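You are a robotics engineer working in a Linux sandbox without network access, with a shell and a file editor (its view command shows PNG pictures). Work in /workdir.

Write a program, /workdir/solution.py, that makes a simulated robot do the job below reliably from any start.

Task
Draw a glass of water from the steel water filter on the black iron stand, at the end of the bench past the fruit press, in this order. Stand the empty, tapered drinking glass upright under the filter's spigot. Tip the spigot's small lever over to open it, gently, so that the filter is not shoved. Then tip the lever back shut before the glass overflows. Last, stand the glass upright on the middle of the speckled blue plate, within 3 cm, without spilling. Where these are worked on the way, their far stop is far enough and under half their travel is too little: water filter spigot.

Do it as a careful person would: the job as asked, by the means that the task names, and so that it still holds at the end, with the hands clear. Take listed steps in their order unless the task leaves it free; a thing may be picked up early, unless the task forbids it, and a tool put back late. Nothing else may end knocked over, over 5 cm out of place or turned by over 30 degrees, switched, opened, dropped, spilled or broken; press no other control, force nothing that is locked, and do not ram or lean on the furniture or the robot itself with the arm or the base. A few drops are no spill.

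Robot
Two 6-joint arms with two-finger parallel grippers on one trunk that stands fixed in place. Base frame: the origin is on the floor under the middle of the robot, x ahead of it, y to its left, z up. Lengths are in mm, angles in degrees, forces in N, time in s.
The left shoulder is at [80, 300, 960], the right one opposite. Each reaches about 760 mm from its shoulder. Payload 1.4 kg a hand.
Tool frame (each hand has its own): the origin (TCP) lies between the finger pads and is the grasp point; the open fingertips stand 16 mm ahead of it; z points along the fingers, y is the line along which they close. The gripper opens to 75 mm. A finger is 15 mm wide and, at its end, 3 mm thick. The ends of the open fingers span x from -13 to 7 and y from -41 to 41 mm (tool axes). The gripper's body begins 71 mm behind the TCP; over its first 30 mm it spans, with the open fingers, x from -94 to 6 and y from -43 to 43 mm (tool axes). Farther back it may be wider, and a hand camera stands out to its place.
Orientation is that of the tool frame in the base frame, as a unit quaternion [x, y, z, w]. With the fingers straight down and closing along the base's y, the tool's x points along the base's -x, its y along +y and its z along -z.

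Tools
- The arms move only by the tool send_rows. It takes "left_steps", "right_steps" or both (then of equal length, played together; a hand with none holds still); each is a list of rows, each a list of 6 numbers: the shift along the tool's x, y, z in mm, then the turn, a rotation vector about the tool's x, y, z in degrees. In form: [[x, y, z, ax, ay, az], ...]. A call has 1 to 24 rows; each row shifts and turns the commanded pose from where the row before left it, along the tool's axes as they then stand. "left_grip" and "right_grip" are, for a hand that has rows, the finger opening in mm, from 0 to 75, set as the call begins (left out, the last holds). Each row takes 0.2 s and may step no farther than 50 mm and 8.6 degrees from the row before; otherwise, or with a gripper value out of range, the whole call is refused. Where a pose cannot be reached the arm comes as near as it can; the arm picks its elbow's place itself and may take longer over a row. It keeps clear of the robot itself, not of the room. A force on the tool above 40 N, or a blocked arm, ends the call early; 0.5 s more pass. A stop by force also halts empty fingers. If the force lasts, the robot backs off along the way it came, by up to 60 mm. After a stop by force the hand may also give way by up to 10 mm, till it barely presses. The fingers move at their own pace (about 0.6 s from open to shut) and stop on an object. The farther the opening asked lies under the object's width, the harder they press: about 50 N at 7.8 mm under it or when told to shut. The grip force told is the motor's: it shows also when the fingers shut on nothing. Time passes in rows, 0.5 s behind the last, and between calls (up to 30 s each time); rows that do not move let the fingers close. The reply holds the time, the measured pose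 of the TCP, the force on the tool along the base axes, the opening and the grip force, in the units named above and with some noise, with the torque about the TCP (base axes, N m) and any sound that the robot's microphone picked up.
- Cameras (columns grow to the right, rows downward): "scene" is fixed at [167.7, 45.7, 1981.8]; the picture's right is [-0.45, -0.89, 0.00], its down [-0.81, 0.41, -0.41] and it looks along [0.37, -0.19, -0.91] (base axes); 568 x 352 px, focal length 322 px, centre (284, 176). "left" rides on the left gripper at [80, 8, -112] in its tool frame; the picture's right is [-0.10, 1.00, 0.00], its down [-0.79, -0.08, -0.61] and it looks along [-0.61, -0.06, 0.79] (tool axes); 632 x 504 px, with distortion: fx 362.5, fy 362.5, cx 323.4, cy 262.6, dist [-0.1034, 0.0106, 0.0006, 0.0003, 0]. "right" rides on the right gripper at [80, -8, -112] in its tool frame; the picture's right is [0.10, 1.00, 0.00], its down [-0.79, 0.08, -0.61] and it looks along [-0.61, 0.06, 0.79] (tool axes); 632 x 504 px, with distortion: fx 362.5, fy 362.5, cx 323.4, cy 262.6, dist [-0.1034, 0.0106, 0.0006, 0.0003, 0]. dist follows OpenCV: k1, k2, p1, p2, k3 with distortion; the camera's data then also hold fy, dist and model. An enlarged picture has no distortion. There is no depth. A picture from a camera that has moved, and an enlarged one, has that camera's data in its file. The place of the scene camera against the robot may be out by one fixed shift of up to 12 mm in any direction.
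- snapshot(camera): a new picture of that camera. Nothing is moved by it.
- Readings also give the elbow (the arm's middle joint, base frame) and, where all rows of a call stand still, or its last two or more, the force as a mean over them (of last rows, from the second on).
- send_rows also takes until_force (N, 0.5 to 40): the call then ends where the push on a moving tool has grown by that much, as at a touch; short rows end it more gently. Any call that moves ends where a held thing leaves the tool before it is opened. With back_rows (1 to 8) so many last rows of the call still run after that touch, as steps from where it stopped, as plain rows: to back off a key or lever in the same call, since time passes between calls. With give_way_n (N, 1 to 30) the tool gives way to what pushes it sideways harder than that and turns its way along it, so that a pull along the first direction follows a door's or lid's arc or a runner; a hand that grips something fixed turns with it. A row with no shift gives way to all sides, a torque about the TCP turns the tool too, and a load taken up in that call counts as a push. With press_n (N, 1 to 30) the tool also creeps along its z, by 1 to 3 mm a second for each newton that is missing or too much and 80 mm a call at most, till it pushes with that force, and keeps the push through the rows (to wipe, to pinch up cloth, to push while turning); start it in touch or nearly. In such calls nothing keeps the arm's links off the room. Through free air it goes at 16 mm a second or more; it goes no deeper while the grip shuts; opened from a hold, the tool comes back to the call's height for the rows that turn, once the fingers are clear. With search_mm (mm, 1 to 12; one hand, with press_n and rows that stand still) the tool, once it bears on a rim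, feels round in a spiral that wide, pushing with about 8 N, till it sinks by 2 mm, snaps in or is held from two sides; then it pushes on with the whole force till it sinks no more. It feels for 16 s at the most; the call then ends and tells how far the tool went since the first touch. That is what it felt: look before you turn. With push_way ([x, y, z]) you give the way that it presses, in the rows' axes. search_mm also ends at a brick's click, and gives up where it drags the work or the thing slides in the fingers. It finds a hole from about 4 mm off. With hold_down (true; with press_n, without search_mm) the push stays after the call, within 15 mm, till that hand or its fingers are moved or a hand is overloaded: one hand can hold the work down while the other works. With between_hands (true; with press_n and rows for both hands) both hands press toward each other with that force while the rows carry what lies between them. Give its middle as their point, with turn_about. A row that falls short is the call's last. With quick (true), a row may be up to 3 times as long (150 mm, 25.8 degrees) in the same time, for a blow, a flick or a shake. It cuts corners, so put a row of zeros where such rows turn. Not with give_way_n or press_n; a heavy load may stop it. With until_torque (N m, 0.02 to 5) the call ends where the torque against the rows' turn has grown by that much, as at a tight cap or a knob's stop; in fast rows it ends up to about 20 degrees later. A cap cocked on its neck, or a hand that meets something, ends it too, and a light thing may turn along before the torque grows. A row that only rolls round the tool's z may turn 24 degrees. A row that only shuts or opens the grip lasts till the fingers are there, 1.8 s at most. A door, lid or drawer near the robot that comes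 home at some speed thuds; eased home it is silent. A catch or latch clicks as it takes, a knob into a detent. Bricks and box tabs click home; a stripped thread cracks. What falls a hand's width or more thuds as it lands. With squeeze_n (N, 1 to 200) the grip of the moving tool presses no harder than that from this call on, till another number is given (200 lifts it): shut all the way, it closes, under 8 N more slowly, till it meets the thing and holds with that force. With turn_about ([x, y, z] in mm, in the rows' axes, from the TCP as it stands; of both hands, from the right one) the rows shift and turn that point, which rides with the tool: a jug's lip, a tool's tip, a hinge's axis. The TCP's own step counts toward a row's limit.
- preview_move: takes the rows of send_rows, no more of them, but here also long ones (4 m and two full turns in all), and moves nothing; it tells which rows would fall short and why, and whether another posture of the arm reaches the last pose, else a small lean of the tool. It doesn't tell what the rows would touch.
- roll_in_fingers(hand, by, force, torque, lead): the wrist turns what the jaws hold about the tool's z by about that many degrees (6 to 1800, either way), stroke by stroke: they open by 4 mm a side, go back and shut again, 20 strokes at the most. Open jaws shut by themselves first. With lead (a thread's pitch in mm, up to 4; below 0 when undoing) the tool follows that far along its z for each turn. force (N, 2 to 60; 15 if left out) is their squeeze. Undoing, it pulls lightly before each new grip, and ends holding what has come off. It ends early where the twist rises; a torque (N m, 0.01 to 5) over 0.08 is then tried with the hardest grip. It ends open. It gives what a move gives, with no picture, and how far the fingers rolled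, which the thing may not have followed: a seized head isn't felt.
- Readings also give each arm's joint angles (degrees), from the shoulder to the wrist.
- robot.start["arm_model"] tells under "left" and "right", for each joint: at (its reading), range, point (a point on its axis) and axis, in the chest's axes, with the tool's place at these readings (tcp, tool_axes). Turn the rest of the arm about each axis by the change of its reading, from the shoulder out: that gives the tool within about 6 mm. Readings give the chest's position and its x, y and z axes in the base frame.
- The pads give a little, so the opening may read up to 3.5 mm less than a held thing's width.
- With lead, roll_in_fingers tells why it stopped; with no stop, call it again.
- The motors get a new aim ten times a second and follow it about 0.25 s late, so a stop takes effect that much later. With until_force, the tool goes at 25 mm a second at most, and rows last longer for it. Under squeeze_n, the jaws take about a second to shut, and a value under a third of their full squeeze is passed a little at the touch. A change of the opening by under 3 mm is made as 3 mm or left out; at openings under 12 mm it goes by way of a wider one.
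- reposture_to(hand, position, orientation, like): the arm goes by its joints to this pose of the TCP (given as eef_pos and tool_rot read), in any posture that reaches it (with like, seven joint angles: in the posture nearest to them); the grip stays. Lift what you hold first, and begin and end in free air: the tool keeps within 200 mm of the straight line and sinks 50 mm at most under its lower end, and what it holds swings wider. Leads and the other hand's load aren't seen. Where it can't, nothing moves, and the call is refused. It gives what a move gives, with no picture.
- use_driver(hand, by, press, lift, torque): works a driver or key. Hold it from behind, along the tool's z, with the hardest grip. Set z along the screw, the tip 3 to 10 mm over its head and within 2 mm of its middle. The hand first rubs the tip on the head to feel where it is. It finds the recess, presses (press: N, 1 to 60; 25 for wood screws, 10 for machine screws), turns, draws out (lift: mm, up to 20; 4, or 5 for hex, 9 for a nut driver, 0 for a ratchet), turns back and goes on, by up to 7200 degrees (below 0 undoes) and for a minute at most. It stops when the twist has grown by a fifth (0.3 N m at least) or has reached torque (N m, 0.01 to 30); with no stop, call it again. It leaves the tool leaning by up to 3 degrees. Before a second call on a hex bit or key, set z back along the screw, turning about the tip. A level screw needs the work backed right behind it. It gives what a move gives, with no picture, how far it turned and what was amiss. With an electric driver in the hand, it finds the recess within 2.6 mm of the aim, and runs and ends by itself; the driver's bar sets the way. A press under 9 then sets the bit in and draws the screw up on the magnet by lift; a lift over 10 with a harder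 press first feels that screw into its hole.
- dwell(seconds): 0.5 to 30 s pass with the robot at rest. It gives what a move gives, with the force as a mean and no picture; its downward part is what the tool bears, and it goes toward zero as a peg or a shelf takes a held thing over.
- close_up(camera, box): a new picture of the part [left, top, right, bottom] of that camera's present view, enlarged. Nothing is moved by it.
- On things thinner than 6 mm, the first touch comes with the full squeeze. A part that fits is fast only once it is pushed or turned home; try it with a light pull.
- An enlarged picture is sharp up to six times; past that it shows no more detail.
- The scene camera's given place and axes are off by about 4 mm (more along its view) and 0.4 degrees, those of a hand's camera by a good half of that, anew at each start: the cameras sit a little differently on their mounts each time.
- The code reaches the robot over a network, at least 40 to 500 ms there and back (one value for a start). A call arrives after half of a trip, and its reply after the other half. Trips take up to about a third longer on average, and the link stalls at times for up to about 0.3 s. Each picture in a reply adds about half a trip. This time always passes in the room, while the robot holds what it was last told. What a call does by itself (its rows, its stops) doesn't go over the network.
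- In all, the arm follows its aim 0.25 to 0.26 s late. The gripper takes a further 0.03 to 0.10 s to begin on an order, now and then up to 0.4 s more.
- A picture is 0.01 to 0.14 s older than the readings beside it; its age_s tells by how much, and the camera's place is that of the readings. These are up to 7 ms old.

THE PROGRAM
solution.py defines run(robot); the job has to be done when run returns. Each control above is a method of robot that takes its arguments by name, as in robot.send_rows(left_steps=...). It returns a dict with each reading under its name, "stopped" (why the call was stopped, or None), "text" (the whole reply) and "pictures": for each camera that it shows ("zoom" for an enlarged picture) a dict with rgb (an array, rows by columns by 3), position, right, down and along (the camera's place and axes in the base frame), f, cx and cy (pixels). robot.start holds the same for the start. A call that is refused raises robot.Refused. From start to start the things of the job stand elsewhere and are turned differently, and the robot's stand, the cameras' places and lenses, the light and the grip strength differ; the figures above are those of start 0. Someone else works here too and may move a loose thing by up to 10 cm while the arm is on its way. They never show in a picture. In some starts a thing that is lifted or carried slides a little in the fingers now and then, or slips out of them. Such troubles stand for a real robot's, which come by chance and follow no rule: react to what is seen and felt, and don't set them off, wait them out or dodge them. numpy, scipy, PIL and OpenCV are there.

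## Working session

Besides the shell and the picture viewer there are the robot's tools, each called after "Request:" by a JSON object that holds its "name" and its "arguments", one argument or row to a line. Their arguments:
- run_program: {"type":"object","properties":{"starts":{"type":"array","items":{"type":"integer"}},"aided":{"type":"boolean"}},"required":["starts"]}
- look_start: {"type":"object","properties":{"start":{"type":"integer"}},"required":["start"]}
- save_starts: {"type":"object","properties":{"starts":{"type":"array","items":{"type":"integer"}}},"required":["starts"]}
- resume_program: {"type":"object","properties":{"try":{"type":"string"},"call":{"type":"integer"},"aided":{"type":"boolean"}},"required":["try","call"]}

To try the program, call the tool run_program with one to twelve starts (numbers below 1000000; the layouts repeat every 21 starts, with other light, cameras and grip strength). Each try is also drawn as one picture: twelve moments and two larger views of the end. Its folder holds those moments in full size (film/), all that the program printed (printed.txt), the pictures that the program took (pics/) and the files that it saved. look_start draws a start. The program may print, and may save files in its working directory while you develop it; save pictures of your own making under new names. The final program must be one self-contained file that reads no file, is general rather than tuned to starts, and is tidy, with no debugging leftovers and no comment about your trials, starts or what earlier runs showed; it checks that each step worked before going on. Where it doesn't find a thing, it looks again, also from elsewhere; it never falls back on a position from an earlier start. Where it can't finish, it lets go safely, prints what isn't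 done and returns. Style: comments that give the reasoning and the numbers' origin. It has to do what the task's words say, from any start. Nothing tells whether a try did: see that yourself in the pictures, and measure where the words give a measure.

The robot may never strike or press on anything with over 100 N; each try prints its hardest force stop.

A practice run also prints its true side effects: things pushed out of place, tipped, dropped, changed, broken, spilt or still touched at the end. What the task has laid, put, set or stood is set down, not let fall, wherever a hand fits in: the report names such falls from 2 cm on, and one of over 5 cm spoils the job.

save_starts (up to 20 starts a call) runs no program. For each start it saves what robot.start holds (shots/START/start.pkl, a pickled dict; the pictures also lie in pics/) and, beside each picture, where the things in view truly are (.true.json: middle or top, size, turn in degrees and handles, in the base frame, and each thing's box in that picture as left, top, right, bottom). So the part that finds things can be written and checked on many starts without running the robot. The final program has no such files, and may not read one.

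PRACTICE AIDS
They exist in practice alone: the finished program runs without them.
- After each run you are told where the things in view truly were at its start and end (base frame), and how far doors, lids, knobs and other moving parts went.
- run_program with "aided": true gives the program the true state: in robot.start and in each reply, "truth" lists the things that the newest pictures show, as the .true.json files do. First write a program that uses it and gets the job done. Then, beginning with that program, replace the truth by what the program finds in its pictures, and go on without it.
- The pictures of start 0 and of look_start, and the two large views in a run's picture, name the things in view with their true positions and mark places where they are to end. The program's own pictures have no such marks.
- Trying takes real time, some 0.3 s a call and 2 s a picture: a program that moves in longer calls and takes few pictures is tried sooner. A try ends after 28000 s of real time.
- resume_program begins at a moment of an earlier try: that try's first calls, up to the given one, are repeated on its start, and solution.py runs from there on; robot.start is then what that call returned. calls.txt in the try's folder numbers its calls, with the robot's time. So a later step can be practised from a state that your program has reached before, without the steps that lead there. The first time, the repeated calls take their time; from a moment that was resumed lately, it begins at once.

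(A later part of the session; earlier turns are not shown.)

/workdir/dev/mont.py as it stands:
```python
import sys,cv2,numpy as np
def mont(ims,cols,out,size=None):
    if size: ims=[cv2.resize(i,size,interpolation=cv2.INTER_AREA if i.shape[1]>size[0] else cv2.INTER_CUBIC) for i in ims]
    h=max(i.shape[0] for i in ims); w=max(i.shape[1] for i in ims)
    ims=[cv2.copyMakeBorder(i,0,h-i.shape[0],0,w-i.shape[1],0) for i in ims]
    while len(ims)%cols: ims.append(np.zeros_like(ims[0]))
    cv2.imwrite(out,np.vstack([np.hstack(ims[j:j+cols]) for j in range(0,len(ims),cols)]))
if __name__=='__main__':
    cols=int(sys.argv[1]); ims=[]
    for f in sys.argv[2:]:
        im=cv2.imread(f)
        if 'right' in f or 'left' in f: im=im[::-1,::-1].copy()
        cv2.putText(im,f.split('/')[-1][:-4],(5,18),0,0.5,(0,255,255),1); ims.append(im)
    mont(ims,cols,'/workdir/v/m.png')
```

```bash
cd /workdir; cat src/60_job.py
```

```text
# ---------------------------------------------------------------- the job

class Job:
    """The right hand does the work; the left one only watches the water."""

    # The part of a bench of usual height that the arms can reach: its middle, and half its depth and width.
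    BENCH, BENCH_HALF = np.array([560.0, 0.0, 900.0, 0, 0, 0]), (240, 600)
    CLEAR = 190.0   # height over the bench at which a hand passes over glass, jars and mugs

    # The glass is taken from the side, a little over its middle, where the 75 mm jaws have 5 mm to spare
    # on each side. At this pitch the camera under the hand clears the bench, and the gripper's top the spigot.
    GRASP, PITCH = 66.0, 25.0
    LOW, HIGH = 16.0, 34.0  # carrying heights: just clear of the bench, and clear of the plate's rim
    LANE = 135.0            # this far in front of the spigot, the glass passes the press and the stand's legs
    AROUND_PLATE = 170.0    # this far from the plate's middle, the glass's foot is 3 cm clear of the rim
    STAGE = 80.0            # the hold is checked this often; a glass that drags its foot so far leans by under 10 degrees

    # The lever snaps to the nearer end of its 50 degrees, so a turn of 35 is enough either way. The arm
    # reaches no steeper pitch out there, and at a lower one the camera would come near the glass.
    SHUT_PITCH, OPEN_PITCH = -24.0, 11.0
    # The TCP from the pivot, for level fingers: their lower edge is 7 mm under it, and so clears the block by 9.
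    PINCH = np.array([-3.0, 0.0, 16.0])

    FLOW = 25.0      # ml/s of the open spigot
    PORTION = 220.0  # ml: four fifths of the glass's depth, which leaves 2 cm for carrying
    # Seconds' worth of full flow that run until the lever has been let go, and while it is turned back.
    OPENING, SHUTTING = 1.6, 1.4

    def __init__(self, robot):
        self.overhead, self.hand, self.watcher = Overhead(robot), Arm(robot, "right"), Arm(robot, "left")
        self.bench = self.BENCH.copy()
        self.plate = self.spigot = self.glass = None
        self.hold = None       # a Hold, while the glass is held
        self.facing = False    # whether the open hand stands right in front of the glass
        self.post = None       # the pose to which the watcher returns
        self.running = False   # whether the spigot may be open
        self.water = 0.0       # the millilitres that have been drawn
        self.undone = ["stand the glass under the spigot", "draw the water", "stand the glass on the plate"]

    def do(self):
        self.hand.calibrate()
        self.survey()
        self.persist(self.fill_glass)
        self.persist(self.stand_on_plate)

    def persist(self, step):
        """Do a step; after a mishap, get clear and begin it again with a new look at things."""
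        for tries_left in range(4, -1, -1):
            try:
                return step()
            except Trouble as trouble:
                print("Trouble:", trouble)
                self.get_clear()
                if not tries_left:
                    raise

    def get_clear(self):
        """Shut the spigot, put the glass down and draw both hands back, as far as each can be done."""
        for step in (self.shut_spigot, self.put_down, self.let_go, self.dismiss_watcher):
            try:
                step()
            except Trouble as trouble:
                print("Trouble in getting clear:", trouble)

    # ------------------------------------------------------------ finding things

    def survey(self):
        """First guesses, while the resting arms hide nothing. The plate's size tells the bench's height."""
        self.plate = next(self.overhead.seek(PLATE, self.bench, self.BENCH_HALF), None)
        if self.plate is not None:
            self.bench[2] = self.plate[2]
        self.spigot = next(self.overhead.seek(SPIGOT, self.anywhere(SPIGOT), self.BENCH_HALF), None)
        self.glass = next(self.overhead.seek(GLASS, self.bench, self.BENCH_HALF), None)

    def anywhere(self, shape):
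        """The state of a thing that stands in the middle of the bench."""
        return np.r_[self.bench[:2], self.bench[2] + SPIGOT.HEIGHT, 0, 0, 0, SPIGOT.SHUT] if shape is SPIGOT else self.bench

    def hints(self, shape, last=None):
        """Places at which to look for a thing: where it last was, then what the scene camera and the hand see.

        The hand goes to three lookouts, and so uncovers other parts of the scene camera's view too.
        """
        hand = self.hand
        if last is not None:
            yield last
        yield from self.overhead.seek(shape, self.anywhere(shape), self.BENCH_HALF)
        for yaw in (-20, 15, 50):
            self.lift_hand()
            hand.swing(np.r_[(hand.pivots[0] + 330 * level(yaw))[:2], self.bench[2] + self.CLEAR], attitude(yaw, 50))
            state = hand.seek(shape, self.anywhere(shape), self.BENCH_HALF)
            if state is not None:
                yield state
            yield from self.overhead.seek(shape, self.anywhere(shape), self.BENCH_HALF)

    def lift_hand(self):
        """Bring the right hand above the things on the bench, before it goes any way across."""
        self.facing = False
        if self.hand.place[2] < self.bench[2] + self.CLEAR - 60:
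            self.hand.rise(self.bench[2] + self.CLEAR - 10)

    def find_spigot(self):
        """Measure the spigot with the empty hand: it cannot be seen well through the glass."""
        hand = self.hand
        for guess in self.hints(SPIGOT, self.spigot):
            yaw = hand.radial(guess)
            pose = guess[:3] - 115 * level(yaw) + 25 * UP, attitude(yaw, self.PITCH)
            if hand.solve(*pose) is None:
                continue
            self.lift_hand()
            hand.swing(*pose)
            # The first look allows for a wrist that is 6 degrees off; the second has the spigot in its middle.
            state = hand.sight_standing(SPIGOT, guess, 60)
            state = None if state is None else hand.sight_standing(SPIGOT, state, 12)
            if state is not None:
                self.spigot, self.bench[2] = state, state[2] - SPIGOT.HEIGHT
                return
        raise Trouble("the spigot is not to be seen")

    def beside(self, place, yaw, back, height, pitch):
        """The pose that faces a place along a heading."""
        return place[:3] + height * UP - back * level(yaw), attitude(yaw, pitch)

    def approach(self, glass):
        """The heading along which to take the glass.

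        Straight out is best, but a near glass is taken aslant, so that the elbow does not go behind the robot.
        """
        radial = self.hand.radial(glass)
        for yaw in radial - np.arange(0, 51, 10):
            postures = [self.hand.solve(*self.beside(glass, yaw, back, self.GRASP, self.PITCH)) for back in (65, 0)]
            if all(angles is not None and angles[1] > -22 for angles in postures):
                break
        return yaw

    def overlook(self, guess):
        """Look for the glass from above its rim, where a glass that has been moved is not in the way."""
        hand = self.hand
        for _ in range(3):
            guess = np.r_[guess[:2], self.bench[2:]]
            yaw = max(self.approach(guess), hand.radial(guess) - 35)
            poses = [self.beside(guess, yaw, *view) for view in ((110, 150, 52), (170, 140, 36))]
            poses = [pose for pose in poses if hand.solve(*pose) is not None]
            if not poses:
                break
            self.lift_hand()
            hand.swing(*poses[0])
            state = hand.seek(GLASS, guess, (120, 120))
            if state is None or apart(state, guess) < 40:
                return state
            guess = state
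        return None

    def face_glass(self):
        """Stand off from the glass, far enough to see all of it and to leave the watcher's view free."""
        self.hand.move(*self.beside(self.glass, self.approach(self.glass), 115, 95, self.PITCH), stride=20)
        self.facing = True

    def find_glass(self):
        state = self.hand.sight_standing(GLASS, self.glass, 25) if self.facing else None
        if state is None:
            state = next(filter(lambda seen: seen is not None, map(self.overlook, self.hints(GLASS, self.glass))), None)
        if state is None:
            raise Trouble("no standing glass is to be seen")
        self.glass = state

    def find_plate(self):
        self.plate = next(self.hints(PLATE), None)
        if self.plate is None:
            raise Trouble("the plate is not to be seen")

    # ------------------------------------------------------------ handling the glass

    def pick(self):
        """Close in on the glass in steps, measuring it anew after each, and grip it."""
        hand, yaw = self.hand, self.approach(self.glass)
        # 65 mm off the fingertips are in front of the glass, and 34 mm off they have 1 cm of room. They
        # stop short of its axis, which keeps the gripper's top farther from the spigot.
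        for back, stride, tolerance in ((65, 25, 5), (34, 10, 2.5), (4, 10, 2.5)):
            hand.reach(*self.beside(self.glass, yaw, back, self.GRASP, self.PITCH), stride, tolerance)
            self.facing = True
            state = hand.sight_standing(GLASS, self.glass, 15)
            if state is None:
                raise Trouble("the glass is no longer where the hand was going")
            self.glass = state
        hand.grip(0, squeeze=45)
        self.hold = Hold(hand, self.glass)
        self.check_hold()

    def check_hold(self):
        """See that the glass is in the fingers, and where: it may have slid."""
        hand, held = self.hand, self.hold.check()
        self.glass = self.hold.glass()
        if not held:
            # Fingers that have ridden up off the glass must not open inside its rim.
            self.hold = None
            hand.relax()
            hand.move(hand.place + 15 * UP, stride=8)
            raise Trouble("the glass is not in the fingers")

    def carry(self, place, height, yaw=None, stride=18, firm=True):
        """Bring the glass to a height over the bench at this place, with the fingers along `yaw`.

        At 18 mm a row, eased, the water's surface tilts by about a degree. `firm` asks for a new
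        grip after a slide; without it, the glass is lifted again as it now sits.
        """
        hand, hold, goal = self.hand, self.hold, np.r_[place[:2], self.bench[2] + height]
        hand.bear(GLASS.WEIGHT + 0.0098 * self.water)
        for _ in range(16):
            foot = hold.glass()[:3]
            lifting = foot[2] < goal[2] - 10
            share = 0 if lifting else 1 / max(np.ceil(apart(foot, goal) / self.STAGE), 1)
            twist = 0 if yaw is None else share * (yaw - heading(hand.axes[:, 2]))
            pose = hold.pose(np.r_[(foot + share * (goal - foot))[:2], goal[2]], twist)
            hand.reach(*pose, 8 if lifting else stride, 3.5 if share == 1 else 6)
            self.check_hold()
            if firm and hold.slid():
                raise Trouble("the glass has slid in the fingers")
            if np.linalg.norm(self.glass[:3] - goal) < 7:
                return
        raise Trouble("the glass does not get to where it is carried")

    def set_down(self, place, height=0.0):
        """Lower the glass onto a top at this height over the bench, and let it go.

        Friction swamps the force readings, but the soft joints tell instead: once the arm stops
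        bearing the weight, a glass that does not stand yet sinks on, by 15 mm or more.
        """
        hand, hold = self.hand, self.hold
        self.carry(place, height + 8, stride=8, firm=False)
        foot = np.r_[place[:2], self.bench[2] + height]
        for _ in range(4):
            hand.move(*hold.pose(foot), stride=4, free=False)
            hand.bear(0)
            self.glass = hold.glass()
            if self.glass[2] > foot[2] - 4:
                break
            foot[2] = self.glass[2] - 2
        self.let_go()

    def put_down(self):
        """Stand a glass that is still held where it is; near the plate's rim, inside or outside of that."""
        if self.hold is None:
            return
        self.hand.pause(1)  # fingers that have lost it take a moment to shut
        self.check_hold()
        place, height = self.glass[:3], 0.0
        off = np.inf if self.plate is None else apart(place, self.plate)
        if off < self.AROUND_PLATE:
            inside = off < PLATE.RADIUS - GLASS.FOOT
            place = self.plate[:3] + (0 if inside else (place - self.plate[:3]) * self.AROUND_PLATE / off)
            height = PLATE.WELL if inside else 0.0
            self.carry(place, self.HIGH, firm=False)
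        self.set_down(place, height)

    def let_go(self):
        """Open the hand and draw it straight back, until the fingertips are 3 cm from a glass that was in it."""
        hand, self.hold = self.hand, None
        hand.relax()
        hand.grip(75)
        if hand.axes[2, 2] > -0.7:  # a steeper hand is above everything
            hand.move(hand.place - 75 * level(heading(hand.axes[:, 2])), stride=12)

    # ------------------------------------------------------------ under the spigot

    def spot(self):
        """The place on the bench for the glass: 7 mm in front of the nozzle, to keep the gripper from the filter."""
        return self.spigot[:3] - 10 * level(self.spigot[5]) - SPIGOT.HEIGHT * UP

    def in_lane(self, place):
        """A place, drawn back to the lane if it lies farther out."""
        front = level(self.spigot[5])
        return place[:3] - front * max((place[:3] - self.spot()) @ front + self.LANE, 0)

    def lane_end(self):
        """The place from which the glass goes in under the spigot."""
        return self.spot() - self.LANE * level(self.hand.radial(self.spigot))

    def fill_glass(self):
        if not self.water:
            self.find_spigot()
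            self.find_glass()
            if apart(self.glass, self.spot()) > 12:
                self.stand_under_spigot()
            self.draw_water()

    def stand_under_spigot(self):
        self.pick()
        yaw, spot = self.hand.radial(self.spigot), self.spot()
        if apart(self.glass, spot) > 60:
            near_plate = self.plate is not None and min(
                apart(self.plate, place) for place in (self.glass, self.in_lane(self.glass))) < self.AROUND_PLATE
            height = self.HIGH if near_plate else self.LOW
            self.carry(self.in_lane(self.glass), height)
            self.carry(self.lane_end(), height, yaw)
            self.carry(self.glass, self.LOW)
        self.carry(spot, self.LOW, yaw, stride=12)
        self.set_down(spot)

    def post_watcher(self):
        """Put the left hand where it sees the glass from the side, past the press and under the right arm.

        Gives the glass's state as that hand sees it.
        """
        watcher = self.watcher
        watcher.rise(self.bench[2] + self.CLEAR)
        self.post = self.post or (watcher.place, watcher.axes)
        for yaw in self.spigot[5] + np.array([-58, -66]):
            place, axes = self.beside(self.spot(), yaw, 560, self.CLEAR, 35)
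            watcher.swing(place, axes)
            watcher.move(place - 55 * UP)
            # A wrist that is 6 degrees off puts things 8 cm off at this range.
            state = watcher.sight(GLASS, np.r_[self.glass[:3], 0, 0, 0], 90)
            state = None if state is None else watcher.sight(GLASS, state, 30)
            if state is not None:
                return state
            watcher.move(place)
        raise Trouble("the left hand does not see the glass under the spigot")

    def stays(self, watched):
        """Whether the watcher still sees the glass's rim within 7 mm of where it was."""
        state, view = self.watcher.sight(GLASS, watched, 20), self.watcher.view()
        if state is None:
            return False
        rims = view.project([seen[:3] + turn(seen[3:6]) @ (GLASS.HEIGHT * UP) for seen in (state, watched)])
        return apart(*rims) < 7 * view.scale(watched[:3])

    def dismiss_watcher(self):
        if self.post is not None:
            self.watcher.rise(self.bench[2] + self.CLEAR)
            self.watcher.swing(*self.post)
            self.post = None

    # ------------------------------------------------------------ the lever

    def at_lever(self, pitch, back=0.0, up=0.0):
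        """The pose that pinches the lever by its sides. All pitches lie on one circle around its pivot."""
        frame = turn(self.spigot[5] * UP)
        place = self.spigot[:3] + frame @ (turn([0, pitch, 0]) @ self.PINCH + [-back, 0, up])
        return place, frame @ attitude(0, pitch)

    def sight_lever(self, pitch, back):
        """Measure the spigot, and the lever's lean, from this far in front of it."""
        self.hand.reach(*self.at_lever(pitch, back, 3), 10, 3)
        state = self.hand.sight_standing(SPIGOT, self.spigot, 15)
        if state is None:
            raise Trouble("the spigot is no longer where the hand was going")
        self.spigot = state

    def pinch(self, pitch):
        """Grip the 12 mm lever hard. Shut fingers have passed over it; at 24 mm they are on the block."""
        for _ in range(3):
            self.hand.grip(0)
            if 9 < self.hand.opening < 15:
                return
            self.spigot[2] += 4 if self.hand.opening > 12 else -4
            self.hand.move(*self.at_lever(pitch), stride=5, grip=34)
        raise Trouble("the fingers do not get hold of the lever")

    def tip(self, start, end):
        """Turn the pinched lever about its pivot, and let it snap home. Tells whether it clicked.

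        A push that is hard enough to tip the lever can slide the whole filter on its stand; a twist cannot.
        """
        clicks = self.hand.clicks
        self.hand.trace(lambda t: self.at_lever(start + (end - start) * t), abs(end - start) / 7, free=False)
        self.hand.grip(26)
        return self.hand.clicks > clicks

    def draw_water(self):
        hand = self.hand
        self.face_glass()
        watched = self.post_watcher()
        self.find_glass()
        self.facing = False
        hand.move(*self.at_lever(0, 100, 5), stride=25, grip=34)
        self.sight_lever(-12, 55)
        self.sight_lever(self.SHUT_PITCH, 28)
        # The rim is 32 mm in radius inside, and the nozzle 6.
        if apart(self.glass, self.spot()) > 15:
            raise Trouble("the glass does not stand under the nozzle")
        self.undone = self.undone[-2:]
        hand.reach(*self.at_lever(self.SHUT_PITCH), 5, 2)
        self.pinch(self.SHUT_PITCH)
        if not self.stays(watched):
            raise Trouble("the glass has been moved from under the spigot")
        gauge = Gauge(self.watcher, watched)

        self.running, self.water = True, self.PORTION
        opened = self.tip(self.SHUT_PITCH, self.OPEN_PITCH)
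        began = hand.time - self.OPENING
        self.pinch(self.OPEN_PITCH)
        self.let_run(gauge, began)
        self.tip(self.OPEN_PITCH, self.SHUT_PITCH)
        self.shut_spigot()

        water = gauge.read()
        print(f"The glass holds about {water:.0f} ml.")
        if water or not opened:
            self.water = water
        if not self.water:
            raise Trouble("the spigot did not open")
        if water > self.PORTION * 2 / 3:
            self.undone = self.undone[-1:]
        self.dismiss_watcher()
        hand.move(*self.at_lever(0, 100, 5), stride=25, grip=75)
        self.face_glass()

    def let_run(self, gauge, began):
        """Wait until the water that runs while the lever is shut will just complete the portion.

        It reckons on from the last good reading, so a gauge that shows nothing leaves it to the clock.
        """
        hand, (when, water), flow = self.hand, (began, 0.0), self.FLOW
        while True:
            asked, reading = hand.time, gauge.read()
            hand.pause(0.5)  # pictures come without the time
            # A reading that has hardly risen is not the water's surface.
            if reading > water + 0.3 * self.FLOW * (asked - when):
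                when, water = asked + 0.3 * (hand.time - 0.5 - asked), reading
                flow = max(self.FLOW, water / (when - began))
            left = when + (self.PORTION - water) / flow - self.SHUTTING - hand.time
            if left < hand.time - asked:
                time.sleep(max(left, 0))
                return

    def shut_spigot(self):
        """See from the lever's lean that the spigot is shut, and work it again while it is not."""
        for _ in range(3):
            if not self.running:
                return
            self.hand.move(*self.at_lever(-15, 40, 3), stride=20, grip=34)
            self.spigot[6] = 0.0
            self.sight_lever(-15, 40)
            self.running = self.spigot[6] > SPIGOT.SHUT + 10
            if self.running:
                self.hand.reach(*self.at_lever(self.OPEN_PITCH), 15, 3)
                self.pinch(self.OPEN_PITCH)
                self.tip(self.OPEN_PITCH, self.SHUT_PITCH)
        if self.running:
            raise Trouble("the spigot does not shut")

    # ------------------------------------------------------------ onto the plate

    def sight_plate(self, slack):
        """Measure the plate with the right hand's camera, around the glass in front of it."""
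        state = self.hand.sight(PLATE, self.plate, slack, GLASS.points(self.glass))
        if state is not None:
            self.plate = np.r_[state[:3], 0, 0, 0]
        return state is not None

    def follow_plate(self):
        """Ask the scene camera where the plate now lies; if the arm hides it, the last place stands."""
        state = next(self.overhead.seek(PLATE, self.plate, (120, 120)), self.plate)
        self.plate = np.r_[state[:2], self.bench[2:]]

    def on_plate(self):
        """Whether the standing glass is seen on the plate's middle."""
        if apart(self.glass, self.plate) > PLATE.RADIUS or not self.sight_plate(40):
            return False
        print(f"The glass stands {apart(self.glass, self.plate):.0f} mm from the plate's middle.")
        # The task allows 30 mm; the rest is kept for the error of this measure.
        return apart(self.glass, self.plate) < 20

    def stand_on_plate(self):
        self.find_plate()
        self.find_glass()
        if not self.on_plate():
            self.pick()
            self.carry_to_plate()
            self.face_glass()
            self.find_glass()
            if not self.on_plate():
                raise Trouble("the glass is not seen on the plate's middle")
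        self.undone = self.undone[:-1]

    def carry_to_plate(self):
        hand = self.hand
        if apart(self.glass, self.spot()) < self.LANE - 15:
            self.carry(self.lane_end(), self.LOW, stride=12)
        # Stay low for as long as a plate that is moved by 10 cm cannot come in the way.
        way, near = apart(self.glass, self.plate), self.AROUND_PLATE + 90
        if way > near + 30:
            place = self.in_lane(self.plate[:3] + (self.glass - self.plate)[:3] * near / way)
            self.carry(place, self.LOW, hand.radial(place))
        for _ in range(4):
            self.follow_plate()
            yaw = hand.radial(self.plate)
            # From 7 cm short of the middle, the camera sees two thirds of the rim.
            self.carry(self.plate[:3] - 70 * level(yaw), self.HIGH, yaw, firm=False)
            if self.sight_plate(45):
                break
        else:
            raise Trouble("the hand does not see the plate")
        self.bench[2] = self.plate[2]
        self.carry(self.plate[:3] - 30 * level(yaw), self.HIGH, stride=10, firm=False)
        if not self.sight_plate(15):
            raise Trouble("the plate is no longer where the hand was going")
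        self.set_down(self.plate[:3] - 6 * level(yaw), PLATE.WELL)


def run(robot):
    job = Job(robot)
    try:
        job.do()
    except Trouble:
        pass  # persist() has told what went wrong, and has got the hands clear
    if job.undone:
        print("Not done:", "; ".join(job.undone) + ".")
```

```bash
cd /workdir; cat dev/logger.py; cat dev/hx.py; cat dev/fits.py
```

```text
import pickle, traceback, resource
np.set_printoptions(precision=1,suppress=True,linewidth=200)
class Logged:
    def __init__(s,r): s._r=r; s.start=r.start; s.Refused=r.Refused; s.n=0; s.last=r.start; s.f=open('fits.txt','w',buffering=1); s.p=open('stream.pkl','wb'); s.put('start',r.start)
    def put(s,*a): pickle.dump(a,s.p); s.p.flush()
    def say(s,t): s.f.write(t+'\n')
    def __getattr__(s,n):
        f=getattr(s._r,n)
        def g(**k):
            o=f(**k); s.n+=1; s.last=dict({a:b for a,b in o.items() if a!='pictures'},call=n,args=k); s.put('call',s.n,s.last)
            if 'time' in o:
                ex=[x[:170] for x in o['text'].split('\n') if not x.startswith(('left_','right_','time','chest','right joints','left joints'))]
                side='left' if 'left_steps' in k else 'right'
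                tr=''
                t=true(o,'drinking glass')
                if t: tr+=f" g {t['centre'][0]:.0f} {t['centre'][1]:.0f} {t['foot_top_z'][0]:.0f} {t['tilt']}"
                t=true(o,'water filter spigot')
                if t and (t['now']>0.5 or 'lever' in str(stack()) or 'tip' in stack()): tr+=f" lever {t['now']} {t['pivot'][0]:.0f} {t['pivot'][1]:.0f}"
                s.say(f"[{s.n}] {o['time']} {'>'.join(stack()[-3:])} {side[0]} {np.round(o[side+'_eef_pos']).astype(int)} w {o[side+'_grip_width']}{tr} {ex or ''}")
            return o
        return g
def stack():
    return [f.name for f in traceback.extract_stack() if f.name not in ('g','stack','follow','trace','move','run','do','persist','<module>','_run_code','_run_module_as_main','run_path','_run_module_code')]
def true(l,name):
    t=[t for t in l.get('truth',[]) if t['name']==name]
    return t[0] if t else None
_run=run; _measure=Shape.measure; _look=Camera.look
def _keep(v):
    return dict({k:x for k,x in v.__dict__.items() if k!='cues'},rgb=cv2.imencode('.png',v.rgb.astype('uint8'),[cv2.IMWRITE_PNG_COMPRESSION,0])[1],clear=np.packbits(v.clear>0.5))
def look(self,*a,**k):
    v=_look(self,*a,**k); _R.put('view',_R.n,self.name,_keep(v)); return v
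Camera.look=look
def measure(shape,view,guess,slack,spread,*a,**k):
    st,q=_measure(shape,view,guess,slack,spread,*a,**k); l=_R.last; n=type(shape).__name__; tr=''
    t=true(l,{'Glass':'drinking glass','Plate':'dinner plate','Spigot':'water filter spigot'}.get(n,''))
    if t:
        p=np.array(t['pivot']) if n=='Spigot' else np.r_[t['centre'][:2],t['foot_top_z'][0]]
        tr=f"err {np.round(st[:3]-p).astype(int)}"
    _R.say(f"  [{_R.n}] {l['args'].get('camera')} {n} {np.round(st[:3]).astype(int)} {st[3:]} q {q:.2f} {tr}")
    _R.put('fit',_R.n,n,st,q,np.array(guess),slack,np.array(spread),np.packbits(view.clear>0.5))
    return st,q
Shape.measure=measure
_held=Glass.measure_held
def held(shape,view,state,pinch,axle):
    st,q=_held(shape,view,state,pinch,axle); t=true(_R.last,'drinking glass'); tr=''
    if t: tr=f"err {np.round(st[:3]-np.r_[t['centre'][:2],t['foot_top_z'][0]]).astype(int)}"
    _R.say(f"  [{_R.n}] held d {np.round(st[:5]-state[:5]).astype(int)} q {q:.2f} {tr}")
    _R.put('fit',_R.n,'Glass',st,q,np.array(state),0,None,np.packbits(view.clear>0.5))
    return st,q
Glass.measure_held=held
_read=Gauge.read
def read(self):
    v=_read(self); _R.say(f"  [{_R.n}] gauge {v:.0f}"); return v
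Gauge.read=read
_follow=Arm.follow
def follow(self,path,free=True,grip=None,**o):
    try: _follow(self,path,free,grip,**o)
    finally:
        _R.put('lead',dict(i=_R.n,name=self.name,free=free,goal=np.array(path[-1]),angles=self.angles.copy(),sag=self.sag.copy(),drag=self.drag.copy(),bias=self.bias.copy(),aim=self.aim,place=self.place,axes=self.axes,opening=self.opening))
Arm.follow=follow
_print=print
def print(*a): _R.say('PRINT '+' '.join(map(str,a))); _print(*a)
def run(robot):
    global _R
    _R=Logged(robot)
    try: _run(_R)
    finally: _R.say(f"peak {resource.getrusage(resource.RUSAGE_SELF).ru_maxrss/1024:.0f} MB cpu {time.process_time():.0f} s")
import glob,pickle,json,sys
exec(''.join(open(f).read() for f in sorted(glob.glob('/workdir/src/[1-6]*.py'))))
from mont import mont
np.set_printoptions(precision=1,suppress=True,linewidth=200)
def load(i): return pickle.load(open(f'/workdir/shots/{i}/start.pkl','rb'))
def truth(i): return {t['name']:t for t in json.load(open(f'/workdir/shots/{i}/pics/000_scene.true.json'))['things']}
class Fake:
    def __init__(s,start): s.start=start
def true(l,name):
    t=[t for t in l.get('truth',[]) if t['name']==name]
    return t[0] if t else None
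def stream(run):
    out={'call':{},'view':{},'fit':[],'lead':[]}
    with open(f'/workdir/runs/{run}/stream.pkl','rb') as f:
        while True:
            try: a=pickle.load(f)
            except Exception: break
            if a[0]=='start': out['start']=a[1]
            elif a[0]=='call': out['call'][a[1]]=a[2]
            elif a[0]=='view': out['view'][a[1]]=a[2:]
            elif a[0]=='fit': out['fit'].append(a[1:])
            else: out['lead'].append(a[1])
    return out
def view(S,i,clear=None):
    n,d=S['view'][i]; v=View.__new__(View); v.__dict__.update(d); v.rgb=cv2.imdecode(d['rgb'],1).astype('float32'); h,w=v.rgb.shape[:2]
    v.clear=np.unpackbits(d['clear'] if clear is None else clear)[:h*w].reshape(h,w).astype('float32'); v.cues={}; v.i=i; v.cam=n; return v
def drawn(v,g,st,im=None,col=(0,255,0),n=100):
    im=v.rgb[:,:,::-1].astype('uint8').copy() if im is None else im
    w,n=g.outline(v,st,n)
    for u,d in zip(v.project(w@g.points(st)),n):
        cv2.line(im,tuple(np.round(u).astype(int).tolist()),tuple(np.round(u+5*d).astype(int).tolist()),col,1)
    return im
from hx import *
run=sys.argv[1]; cols=int(sys.argv[2]); sel=[int(a) for a in sys.argv[3:]]
S=stream(run); ims=[]
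for i in sel or S['view']:
    v=view(S,i)
    im=np.clip(v.rgb[:,:,::-1]*1.2,0,255).astype('uint8'); im[v.clear<0.5,2]=np.minimum(im[v.clear<0.5,2],225)+30; tx=str(v.i)
    for j,n,st,q,*_ in S['fit']:
        if j==i and st is not None: drawn(v,globals()[n](),st,im); tx+=f' {n} {q:.2f}'
    if v.cam!='scene': im=im[::-1,::-1].copy()
    cv2.putText(im,tx,(5,22),0,0.7,(0,255,255),2); ims.append(cv2.resize(im,(474,378),interpolation=cv2.INTER_AREA))
mont(ims,cols,'/workdir/v/m.png')
```

```bash
cd /workdir; ls runs/021_start0; wc runs/021_start0/fits.txt; cut -c1-220 runs/021_start0/fits.txt | tail -60
```

```text
calls.txt
film
film.png
fits.txt
pics
printed.txt
solution.py
stream.pkl
 132 1997 9578 runs/021_start0/fits.txt
  [78] scene Plate [519  78 901] [-0.  -0.5  0. ] q 1.00 err [-1 -8 -9]
  [79] right Glass [ 695 -462  910] [-0.7  0.   0. ] q 0.93 err [ 2 -8  0]
[80] 116.2 stand_on_plate>pick>reach r [ 631 -439  973] w 74.5 g 693 -454 910 0 
  [81] right Glass [ 696 -458  909] [-0.1 -0.3  0. ] q 0.96 err [ 3 -4 -1]
[82] 119.0 stand_on_plate>pick>reach r [ 663 -444  973] w 74.5 g 693 -454 910 0 
  [83] right Glass [ 696 -457  908] [-0.1 -0.3  0. ] q 0.96 err [ 3 -3 -2]
[84] 121.5 stand_on_plate>pick>reach r [ 692 -451  973] w 74.5 g 693 -454 910 0 
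  [85] right Glass [ 695 -457  907] [-0.3 -0.3  0. ] q 0.86 err [ 2 -3 -3]
[86] 124.0 stand_on_plate>pick>grip r [ 692 -451  974] w 65.1 g 693 -454 910 0 
  [87] held d [-1  1  0  0  1] q 0.87 err [ 1 -2 -4]
[88] 126.5 carry_to_plate>carry>bear r [ 693 -451  976] w 64.7 g 693 -454 910 1 
[89] 128.2 carry_to_plate>carry>reach r [ 693 -451  986] w 64.7 g 693 -454 918 1 
[90] 129.3 carry_to_plate>carry>reach r [ 692 -450  994] w 64.7 g 692 -454 926 1 
  [91] held d [ 0  1 -1  1  1] q 0.87 err [ 1 -1 -1]
[92] 132.8 carry_to_plate>carry>reach r [ 625 -436  995] w 64.7 g 625 -437 928 1 
  [93] held d [-2  0  1  0  1] q 0.80 err [ 1 -4 -1]
[94] 136.3 carry_to_plate>carry>reach r [ 560 -420  997] w 64.7 g 560 -421 932 1 
  [95] held d [0 0 0 0 0] q 0.81 err [ 2 -5 -2]
[96] 138.9 carry_to_plate>carry>reach r [ 554 -358  995] w 64.7 g 554 -360 930 1 
  [97] held d [0 0 0 0 0] q 0.85 err [ 3 -3 -3]
[98] 141.6 carry_to_plate>carry>reach r [ 549 -299  997] w 64.7 g 550 -300 932 1 
  [99] held d [-1  1  0  0  0] q 0.80 err [ 3 -3 -3]
[100] 144.3 carry_to_plate>carry>reach r [ 542 -238  995] w 64.7 g 543 -240 930 1 
  [101] held d [ 1 -1  0  0  0] q 0.82 err [ 3 -2 -3]
[102] 147.2 carry_to_plate>carry>reach r [ 538 -178 1002] w 64.7 g 541 -178 937 2 
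[103] 148.3 carry_to_plate>carry>reach r [ 536 -178  993] w 64.7 g 538 -179 928 1 
  [104] held d [ 0 -1  0  0  0] q 0.84 err [ 2 -3 -2]
  [106] scene Plate [519  78 901] [-0.2 -0.7  0. ] q 1.00 err [-1 -8 -9]
[107] 151.7 carry_to_plate>carry>reach r [ 536 -179 1009] w 64.7 g 538 -178 943 1 
  [108] held d [ 0 -1  0 -1  0] q 0.84 err [ 2 -6 -2]
[109] 154.6 carry_to_plate>carry>reach r [ 509 -110 1012] w 64.7 g 511 -109 946 1 
  [110] held d [0 0 0 0 0] q 0.81 err [ 2 -4 -1]
[111] 157.4 carry_to_plate>carry>reach r [ 485  -36 1020] w 64.7 g 487 -35 953 2 
[112] 158.5 carry_to_plate>carry>reach r [ 485  -37 1016] w 64.7 g 487 -35 949 2 
  [113] held d [ 1  2 -2  1 -1] q 0.76 err [ 5 -3 -1]
[114] 161.4 carry_to_plate>carry>reach r [ 458   35 1011] w 64.7 g 460 37 944 2 
[115] 162.5 carry_to_plate>carry>reach r [ 461   34 1015] w 64.7 g 462 38 947 2 
  [116] held d [ 1 -1  1 -2  0] q 0.75 err [ 5 -7  0]
  [117] right Plate [525  81 903] [0.7 1.  0. ] q 0.81 err [ 5 -5 -7]
[118] 166.4 carry_to_plate>carry>reach r [ 496   64 1008] w 64.7 g 497 68 941 1 
  [119] held d [1 1 0 0 0] q 0.77 err [ 5 -5 -1]
  [120] right Plate [524  81 905] [0.7 1.  0. ] q 0.49 err [ 4 -5 -5]
PRINT Trouble: the plate is no longer where the hand was going
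[121] 169.7 get_clear>put_down>pause r [ 496   64 1008] w 64.7 g 497 68 941 1 
  [122] held d [1 1 0 0 0] q 0.76 err [ 5 -5 -1]
[123] 171.8 put_down>carry>reach r [ 520   82 1006] w 64.7 g 521 87 938 1 
  [124] held d [1 2 0 1 0] q 0.73 err [ 5 -4  0]
[125] 174.2 set_down>carry>reach r [519  83 983] w 64.7 g 521 85 916 1 
  [126] held d [-1 -1  0 -1  1] q 0.70 err [ 2 -5  0]
[127] 176.5 get_clear>put_down>set_down r [523  83 982] w 64.7 g 524 88 915 2 
[128] 178.2 put_down>set_down>bear r [523  84 981] w 64.7 g 525 88 914 3 
[129] 179.1 set_down>let_go>grip r [524  84 979] w 74.5 g 527 89 915 0 
[130] 181.8 put_down>set_down>let_go r [469  36 975] w 74.5 g 527 89 915 0 
[131] 182.8 get_clear>let_go>grip r [469  36 975] w 74.5 g 527 89 915 0 
[132] 185.7 get_clear>let_go r [410 -13 976] w 74.5 g 527 89 915 0 
  [134] scene Plate [519  78 901] [-0.  -0.4  0. ] q 1.00 err [-1 -8 -9]
  [135] right Glass [546  91 914] [-0.2  2.2  0. ] q 0.71 err [19  2 -1]
  [136] right Plate [555 104 913] [ 0.1 -0.4  0. ] q 0.76 err [35 18  3]
PRINT The glass stands 13 mm from the plate's middle.
peak 137 MB cpu 29 s
```

```bash
cd /workdir/dev; python fits.py 021_start0 3 116 117 119 120 135 136
```

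```text
(no output)
```

View /workdir/v/m.png

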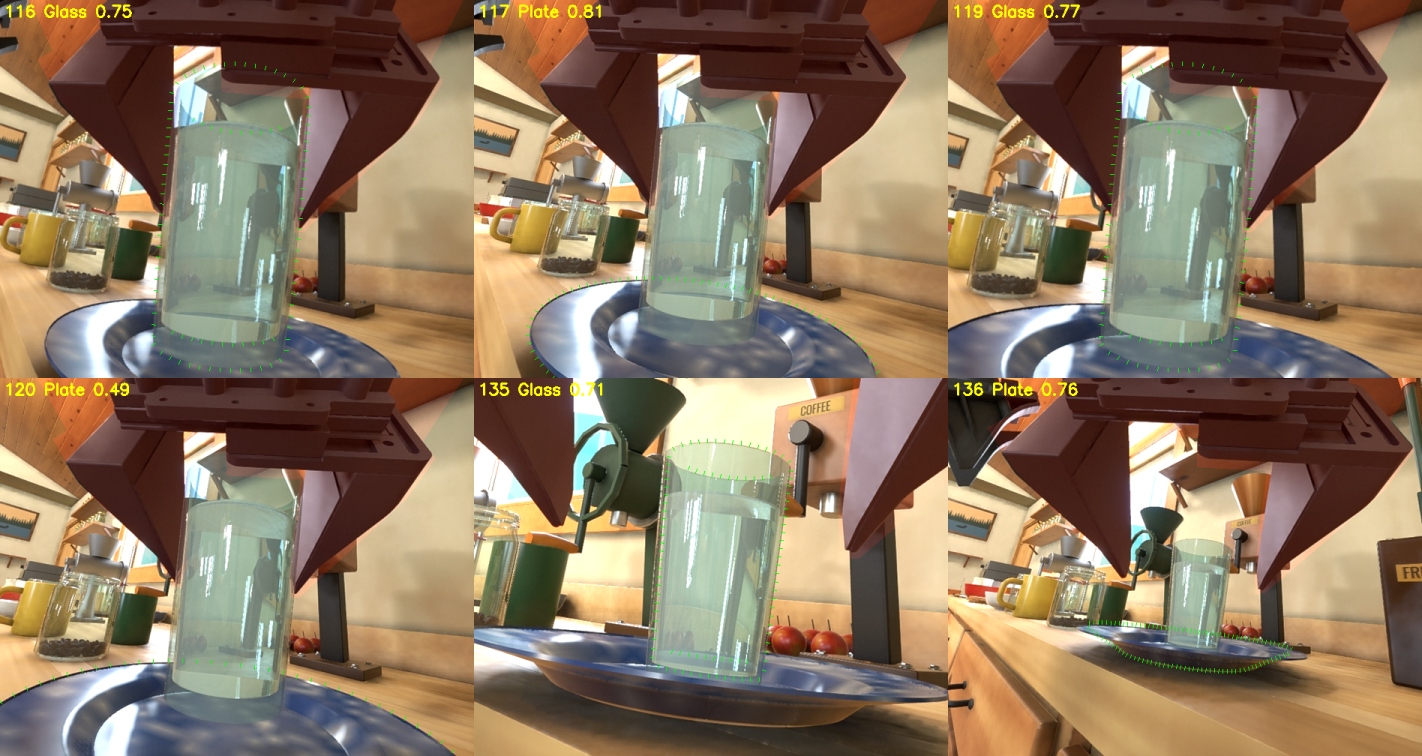

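```bash
cd /workdir; grep -n -B7 -A9 "has slid" runs/021_start2/fits.txt | cut -c1-200
```

```text
16-  [20] held d [ 1 -1  0  0  0] q 0.90 err [-10 -11  -1]
17-[21] 35.9 stand_under_spigot>carry>bear r [524 -89 993] w 66.3 g 534 -91 911 0 
18-[22] 37.9 stand_under_spigot>carry>reach r [ 525  -88 1006] w 66.3 g 535 -90 922 1 
19-  [23] held d [0 0 0 0 0] q 0.93 err [-11 -11   2]
20-[24] 41.2 stand_under_spigot>carry>reach r [ 533 -153 1016] w 67.8 g 541 -150 909 3 
21-[25] 42.5 stand_under_spigot>carry>reach r [ 533 -154 1015] w 67.8 g 541 -151 909 3 
22-  [26] held d [  0   4 -20   2   2] q 0.76 err [ -8 -10   4]
23:PRINT Trouble: the glass has slid in the fingers
24-[27] 45.6 get_clear>put_down>pause r [ 533 -154 1015] w 67.8 g 541 -151 909 3 
25-  [28] held d [3 1 0 0 0] q 0.78 err [ -8 -10   4]
26-[29] 48.1 set_down>carry>reach r [ 528 -154 1015] w 67.8 g 536 -155 910 1 
27-[30] 49.4 set_down>carry>reach r [ 531 -150 1023] w 67.8 g 540 -150 918 1 
28-  [31] held d [4 2 0 0 0] q 0.82 err [ -7 -10   3]
29-[32] 52.3 get_clear>put_down>set_down r [ 531 -151 1018] w 67.8 g 540 -150 914 1 
30-[33] 54.2 put_down>set_down>bear r [ 530 -152 1013] w 67.8 g 539 -151 910 1 
31-[34] 55.9 set_down>let_go>grip r [ 530 -153 1014] w 75.0 g 540 -151 910 0 
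32-[35] 58.8 put_down>set_down>let_go r [ 459 -172 1017] w 75.0 g 540 -151 910 0 
--
47-[51] 89.5 stand_under_spigot>pick>grip r [ 532 -151  990] w 64.6 g 540 -152 910 0 
48-  [52] held d [ 0 -3  0 -1  0] q 0.82 err [-10 -13   2]
49-[53] 92.5 stand_under_spigot>carry>bear r [ 532 -152  991] w 64.6 g 540 -152 910 1 
50-[54] 94.2 stand_under_spigot>carry>reach r [ 532 -152 1002] w 64.6 g 540 -153 919 1 
51-  [55] held d [-1  0  0  0  0] q 0.79 err [-10 -12   4]
52-[56] 98.0 stand_under_spigot>carry>reach r [ 539 -218 1011] w 66.7 g 539 -218 908 6 
53-  [57] held d [-12   1 -17   1   6] q 0.85 err [-14 -11   7]
54:PRINT Trouble: the glass has slid in the fingers
55-[58] 100.9 get_clear>put_down>pause r [ 539 -218 1011] w 66.7 g 539 -218 908 6 
56-  [59] held d [-4 -1  0  0  0] q 0.88 err [-14 -11   7]
57-[60] 103.3 set_down>carry>reach r [ 531 -218 1014] w 66.7 g 534 -220 913 2 
58-  [61] held d [-5  0  1  0  0] q 0.88 err [-11  -9   3]
59-[62] 106.1 get_clear>put_down>set_down r [ 530 -216 1009] w 66.7 g 534 -219 911 1 
60-[63] 108.0 put_down>set_down>bear r [ 529 -217 1007] w 66.7 g 533 -218 910 0 
61-[64] 109.8 set_down>let_go>grip r [ 529 -216 1008] w 75.0 g 533 -218 910 0 
62-[65] 112.9 put_down>set_down>let_go r [ 454 -226 1010] w 75.0 g 533 -218 910 0 
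63-[66] 114.1 get_clear>let_go>grip r [ 454 -226 1009] w 75.0 g 533 -218 910 0 
```

```bash
cd /workdir; grep -n -B6 -A4 "has slid" runs/021_start4/fits.txt | cut -c1-200; echo ......; tail -42 runs/021_start4/fits.txt | cut -c1-260
```

```text
86-[91] 137.0 carry_to_plate>carry>reach r [ 689 -456 1018] w 67.3 g 686 -451 910 0 
87-[92] 138.3 carry_to_plate>carry>reach r [ 687 -456 1017] w 67.3 g 684 -451 910 0 
88-[93] 139.9 carry_to_plate>carry>reach r [ 687 -457 1017] w 67.3 g 683 -451 910 0 
89-[94] 141.4 carry_to_plate>carry>reach r [ 687 -455 1016] w 67.3 g 684 -451 910 0 
90-[95] 142.9 carry_to_plate>carry>reach r [ 687 -456 1016] w 67.3 g 684 -451 910 0 
91-  [96] held d [ -7   3 -23   1   6] q 0.94 err [-4 -3  6]
92:PRINT Trouble: the glass has slid in the fingers
93-[97] 145.5 get_clear>put_down>pause r [ 687 -456 1016] w 67.3 g 684 -451 910 0 
94-  [98] held d [1 0 0 0 0] q 0.90 err [-4 -3  5]
95-[99] 147.6 set_down>carry>reach r [ 685 -456 1019] w 67.3 g 683 -451 909 2 
96-[100] 148.8 set_down>carry>reach r [ 684 -454 1019] w 67.3 g 682 -451 909 2 
......
[126] 187.2 carry_to_plate>carry>reach r [ 552 -421 1007] w 64.8 g 558 -419 928 1 
  [127] held d [0 0 0 0 0] q 0.96 err [-10  -1   0]
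[128] 190.0 carry_to_plate>carry>reach r [ 552 -355 1010] w 64.8 g 559 -355 932 0 
  [129] held d [0 0 0 0 0] q 0.92 err [-10   1  -1]
[130] 192.8 carry_to_plate>carry>reach r [ 552 -290 1005] w 64.5 g 553 -292 924 4 
  [131] held d [-8  1 -1  0  4] q 0.93 err [-12   2   2]
[132] 195.6 carry_to_plate>carry>reach r [ 547 -225 1008] w 64.5 g 549 -226 929 1 
  [133] held d [-2 -2  0 -2 -1] q 0.80 err [-7 -1 -1]
[134] 198.5 carry_to_plate>carry>reach r [ 546 -162 1009] w 64.5 g 549 -164 930 1 
  [135] held d [-5 -1  1  1  1] q 0.82 err [-11   1   0]
[136] 201.3 carry_to_plate>carry>reach r [ 549  -96 1007] w 64.2 g 550 -100 929 1 
  [137] held d [-5 -2  1  0  0] q 0.78 err [-8  0  0]
  [139] scene Plate [600 162 906] [-0.  -0.2  0. ] q 0.97 err [ 6 -1 -4]
[140] 205.0 carry_to_plate>carry>reach r [ 550  -95 1019] w 64.2 g 551 -99 940 2 
  [141] held d [-5 -1  0  0  0] q 0.78 err [-9  0  2]
[142] 208.1 carry_to_plate>carry>reach r [ 548  -24 1029] w 64.2 g 549 -29 951 1 
  [143] held d [-8 -2  0  0  1] q 0.81 err [-11   0   1]
[144] 211.2 carry_to_plate>carry>reach r [ 548   47 1025] w 63.5 g 549 42 953 1 
  [145] held d [-7 -4 -5 -5  7] q 0.62 err [-11   1 -11]
[146] 214.2 carry_to_plate>carry>reach r [ 549  115 1028] w 63.5 g 552 110 948 8 
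  [147] held d [ 2  0  0  1 -2] q 0.58 err [-3  5 -3]
  [148] right Plate [594 172 908] [-0.2  1.2  0. ] q 0.61 err [ 0  9 -2]
[149] 218.3 carry_to_plate>carry>reach r [ 572  153 1029] w 62.6 g 575 147 955 8 
[150] 219.4 carry_to_plate>carry>reach r [ 572  153 1027] w 62.6 g 574 147 953 8 
  [151] held d [ 3  1  2  1 -2] q 0.60 err [-1  7 -8]
  [152] right Plate [595 178 909] [-0.4  1.   0. ] q 0.50 err [ 1 15 -1]
PRINT Trouble: the plate is no longer where the hand was going
[153] 222.8 get_clear>put_down>pause r [ 572  152 1026] w 62.6 g 574 147 952 8 
  [154] held d [ 0  0  0 -1 -1] q 0.60 err [ 0  6 -8]
[155] 225.1 put_down>carry>reach r [ 595  172 1023] w 62.6 g 594 170 952 5 
  [156] held d [-1  0  2  1  0] q 0.54 err [-2  3 -8]
[157] 227.7 set_down>carry>reach r [ 595  174 1005] w 62.6 g 594 171 933 5 
  [158] held d [0 0 2 0 0] q 0.57 err [-2  3 -7]
[159] 230.9 get_clear>put_down>set_down r [594 174 996] w 62.6 g 595 171 926 6 ['stops so far: 1', 'stopped in row 5 (right hand): the arm was blocked (hand on something outside); the commanded pose is now the measured one']
PRINT Trouble in getting clear: stopped in row 5 (right hand): the arm was blocked (hand on something outside); the commanded pose is now the measured one
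[160] 232.0 get_clear>let_go>grip r [594 175 997] w 74.7 g 600 177 915 0 ['stops so far: 1']
[161] 234.8 get_clear>let_go r [538 128 997] w 74.7 g 600 177 915 0 ['stops so far: 1']
  [163] scene Plate [600 162 905] [ 0.1 -0.2  0. ] q 0.76 err [ 6 -1 -5]
  [164] right Glass [588 176 914] [0.6 0.4 0. ] q 0.77 err [-12  -1  -1]
  [165] right Plate [606 182 906] [-0.4  0.5  0. ] q 0.69 err [12 19 -4]
PRINT The glass stands 19 mm from the plate's middle.
peak 141 MB cpu 34 s
```

```bash
cd /workdir/dev; python fits.py 021_start4 3 141 143 145 147 151 156 158 164 165; sed -n 70,125p ../runs/021_start4/fits.txt | cut -c1-200
```

```text
PRINT The glass holds about 201 ml.
[75] 111.9 draw_water>dismiss_watcher>rise l [ 380   17 1102] w 75.0 g 691 -452 910 0 
[76] 116.1 draw_water>dismiss_watcher>swing l [ 305  300 1102] w 75.0 g 691 -452 910 0 
[77] 117.6 fill_glass>draw_water r [ 588 -452 1142] w 75.0 g 691 -452 910 0 
[78] 120.6 fill_glass>draw_water>face_glass r [ 574 -425 1017] w 75.0 g 691 -452 910 0 
  [80] scene Plate [600 162 906] [-0.2 -0.1  0. ] q 0.98 err [ 6 -1 -4]
  [81] right Glass [ 682 -451  912] [ 0.3 -0.4  0. ] q 0.94 err [-9  1  2]
[82] 124.4 stand_on_plate>pick>reach r [ 623 -437  986] w 75.0 g 691 -452 910 0 
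  [83] right Glass [ 681 -454  911] [-0.  -0.4  0. ] q 0.96 err [-10  -2   1]
[84] 127.3 stand_on_plate>pick>reach r [ 654 -448  988] w 75.0 g 691 -452 910 0 
  [85] right Glass [ 680 -455  909] [-0.2 -0.1  0. ] q 0.95 err [-11  -3  -1]
[86] 130.1 stand_on_plate>pick>reach r [ 683 -456  986] w 75.0 g 691 -452 910 0 
  [87] right Glass [ 681 -455  909] [-0.1 -0.2  0. ] q 0.99 err [-10  -3  -1]
[88] 132.2 stand_on_plate>pick>grip r [ 683 -455  987] w 64.5 g 691 -452 910 0 
  [89] held d [0 0 0 0 0] q 0.99 err [-11  -3  -1]
[90] 134.9 carry_to_plate>carry>bear r [ 684 -456  989] w 64.5 g 691 -453 910 0 
[91] 137.0 carry_to_plate>carry>reach r [ 689 -456 1018] w 67.3 g 686 -451 910 0 
[92] 138.3 carry_to_plate>carry>reach r [ 687 -456 1017] w 67.3 g 684 -451 910 0 
[93] 139.9 carry_to_plate>carry>reach r [ 687 -457 1017] w 67.3 g 683 -451 910 0 
[94] 141.4 carry_to_plate>carry>reach r [ 687 -455 1016] w 67.3 g 684 -451 910 0 
[95] 142.9 carry_to_plate>carry>reach r [ 687 -456 1016] w 67.3 g 684 -451 910 0 
  [96] held d [ -7   3 -23   1   6] q 0.94 err [-4 -3  6]
PRINT Trouble: the glass has slid in the fingers
[97] 145.5 get_clear>put_down>pause r [ 687 -456 1016] w 67.3 g 684 -451 910 0 
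  [98] held d [1 0 0 0 0] q 0.90 err [-4 -3  5]
[99] 147.6 set_down>carry>reach r [ 685 -456 1019] w 67.3 g 683 -451 909 2 
[100] 148.8 set_down>carry>reach r [ 684 -454 1019] w 67.3 g 682 -451 909 2 
[101] 149.9 set_down>carry>reach r [ 683 -456 1020] w 67.3 g 681 -450 909 2 
  [102] held d [-2  0  1  0  2] q 0.88 err [-1 -5 11]
[103] 152.4 get_clear>put_down>set_down r [ 680 -455 1020] w 67.3 g 680 -450 909 4 
[104] 154.2 put_down>set_down>bear r [ 680 -455 1018] w 67.3 g 679 -450 909 4 
[105] 155.7 set_down>let_go>grip r [ 676 -454 1006] w 75.0 g 683 -450 910 1 
[106] 158.7 put_down>set_down>let_go r [ 596 -436  990] w 75.0 g 687 -451 910 0 
[107] 159.6 get_clear>let_go>grip r [ 596 -436  990] w 75.0 g 687 -451 910 0 
[108] 162.6 get_clear>let_go r [ 523 -419  991] w 75.0 g 687 -451 910 0 
  [110] scene Plate [600 162 906] [-0.1 -0.1  0. ] q 0.98 err [ 6 -1 -4]
  [111] right Glass [ 675 -453  906] [0.2 0.4 0. ] q 0.97 err [-12  -2  -4]
[112] 167.2 stand_on_plate>pick>reach r [ 620 -438  989] w 75.0 g 687 -451 910 0 
  [113] right Glass [ 677 -451  909] [ 0.1 -0.1  0. ] q 0.99 err [-10   0  -1]
[114] 170.1 stand_on_plate>pick>reach r [ 650 -444  985] w 75.0 g 687 -451 910 0 
  [115] right Glass [ 677 -451  910] [-0.2 -0.2  0. ] q 0.96 err [-10   0   0]
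[116] 172.8 stand_on_plate>pick>reach r [ 681 -450  987] w 75.0 g 687 -451 910 0 
  [117] right Glass [ 677 -452  909] [-0.4 -0.2  0. ] q 0.99 err [-10  -1  -1]
[118] 174.9 stand_on_plate>pick>grip r [ 681 -451  987] w 64.8 g 687 -450 910 0 
  [119] held d [0 1 1 0 0] q 1.00 err [-11   0  -1]
[120] 177.5 carry_to_plate>carry>bear r [ 681 -450  989] w 64.8 g 687 -450 910 0 
[121] 179.1 carry_to_plate>carry>reach r [ 680 -451  998] w 64.8 g 686 -451 917 1 
[122] 180.3 carry_to_plate>carry>reach r [ 682 -449 1005] w 64.8 g 688 -449 924 1 
  [123] held d [0 0 0 0 0] q 0.99 err [-11   1   3]
[124] 183.7 carry_to_plate>carry>reach r [ 616 -437 1005] w 64.8 g 623 -434 926 1 
  [125] held d [0 0 0 0 0] q 0.91 err [-11  -1   1]
[126] 187.2 carry_to_plate>carry>reach r [ 552 -421 1007] w 64.8 g 558 -419 928 1 
  [127] held d [0 0 0 0 0] q 0.96 err [-10  -1   0]
[128] 190.0 carry_to_plate>carry>reach r [ 552 -355 1010] w 64.8 g 559 -355 932 0 
  [129] held d [0 0 0 0 0] q 0.92 err [-10   1  -1]
[130] 192.8 carry_to_plate>carry>reach r [ 552 -290 1005] w 64.5 g 553 -292 924 4 
```

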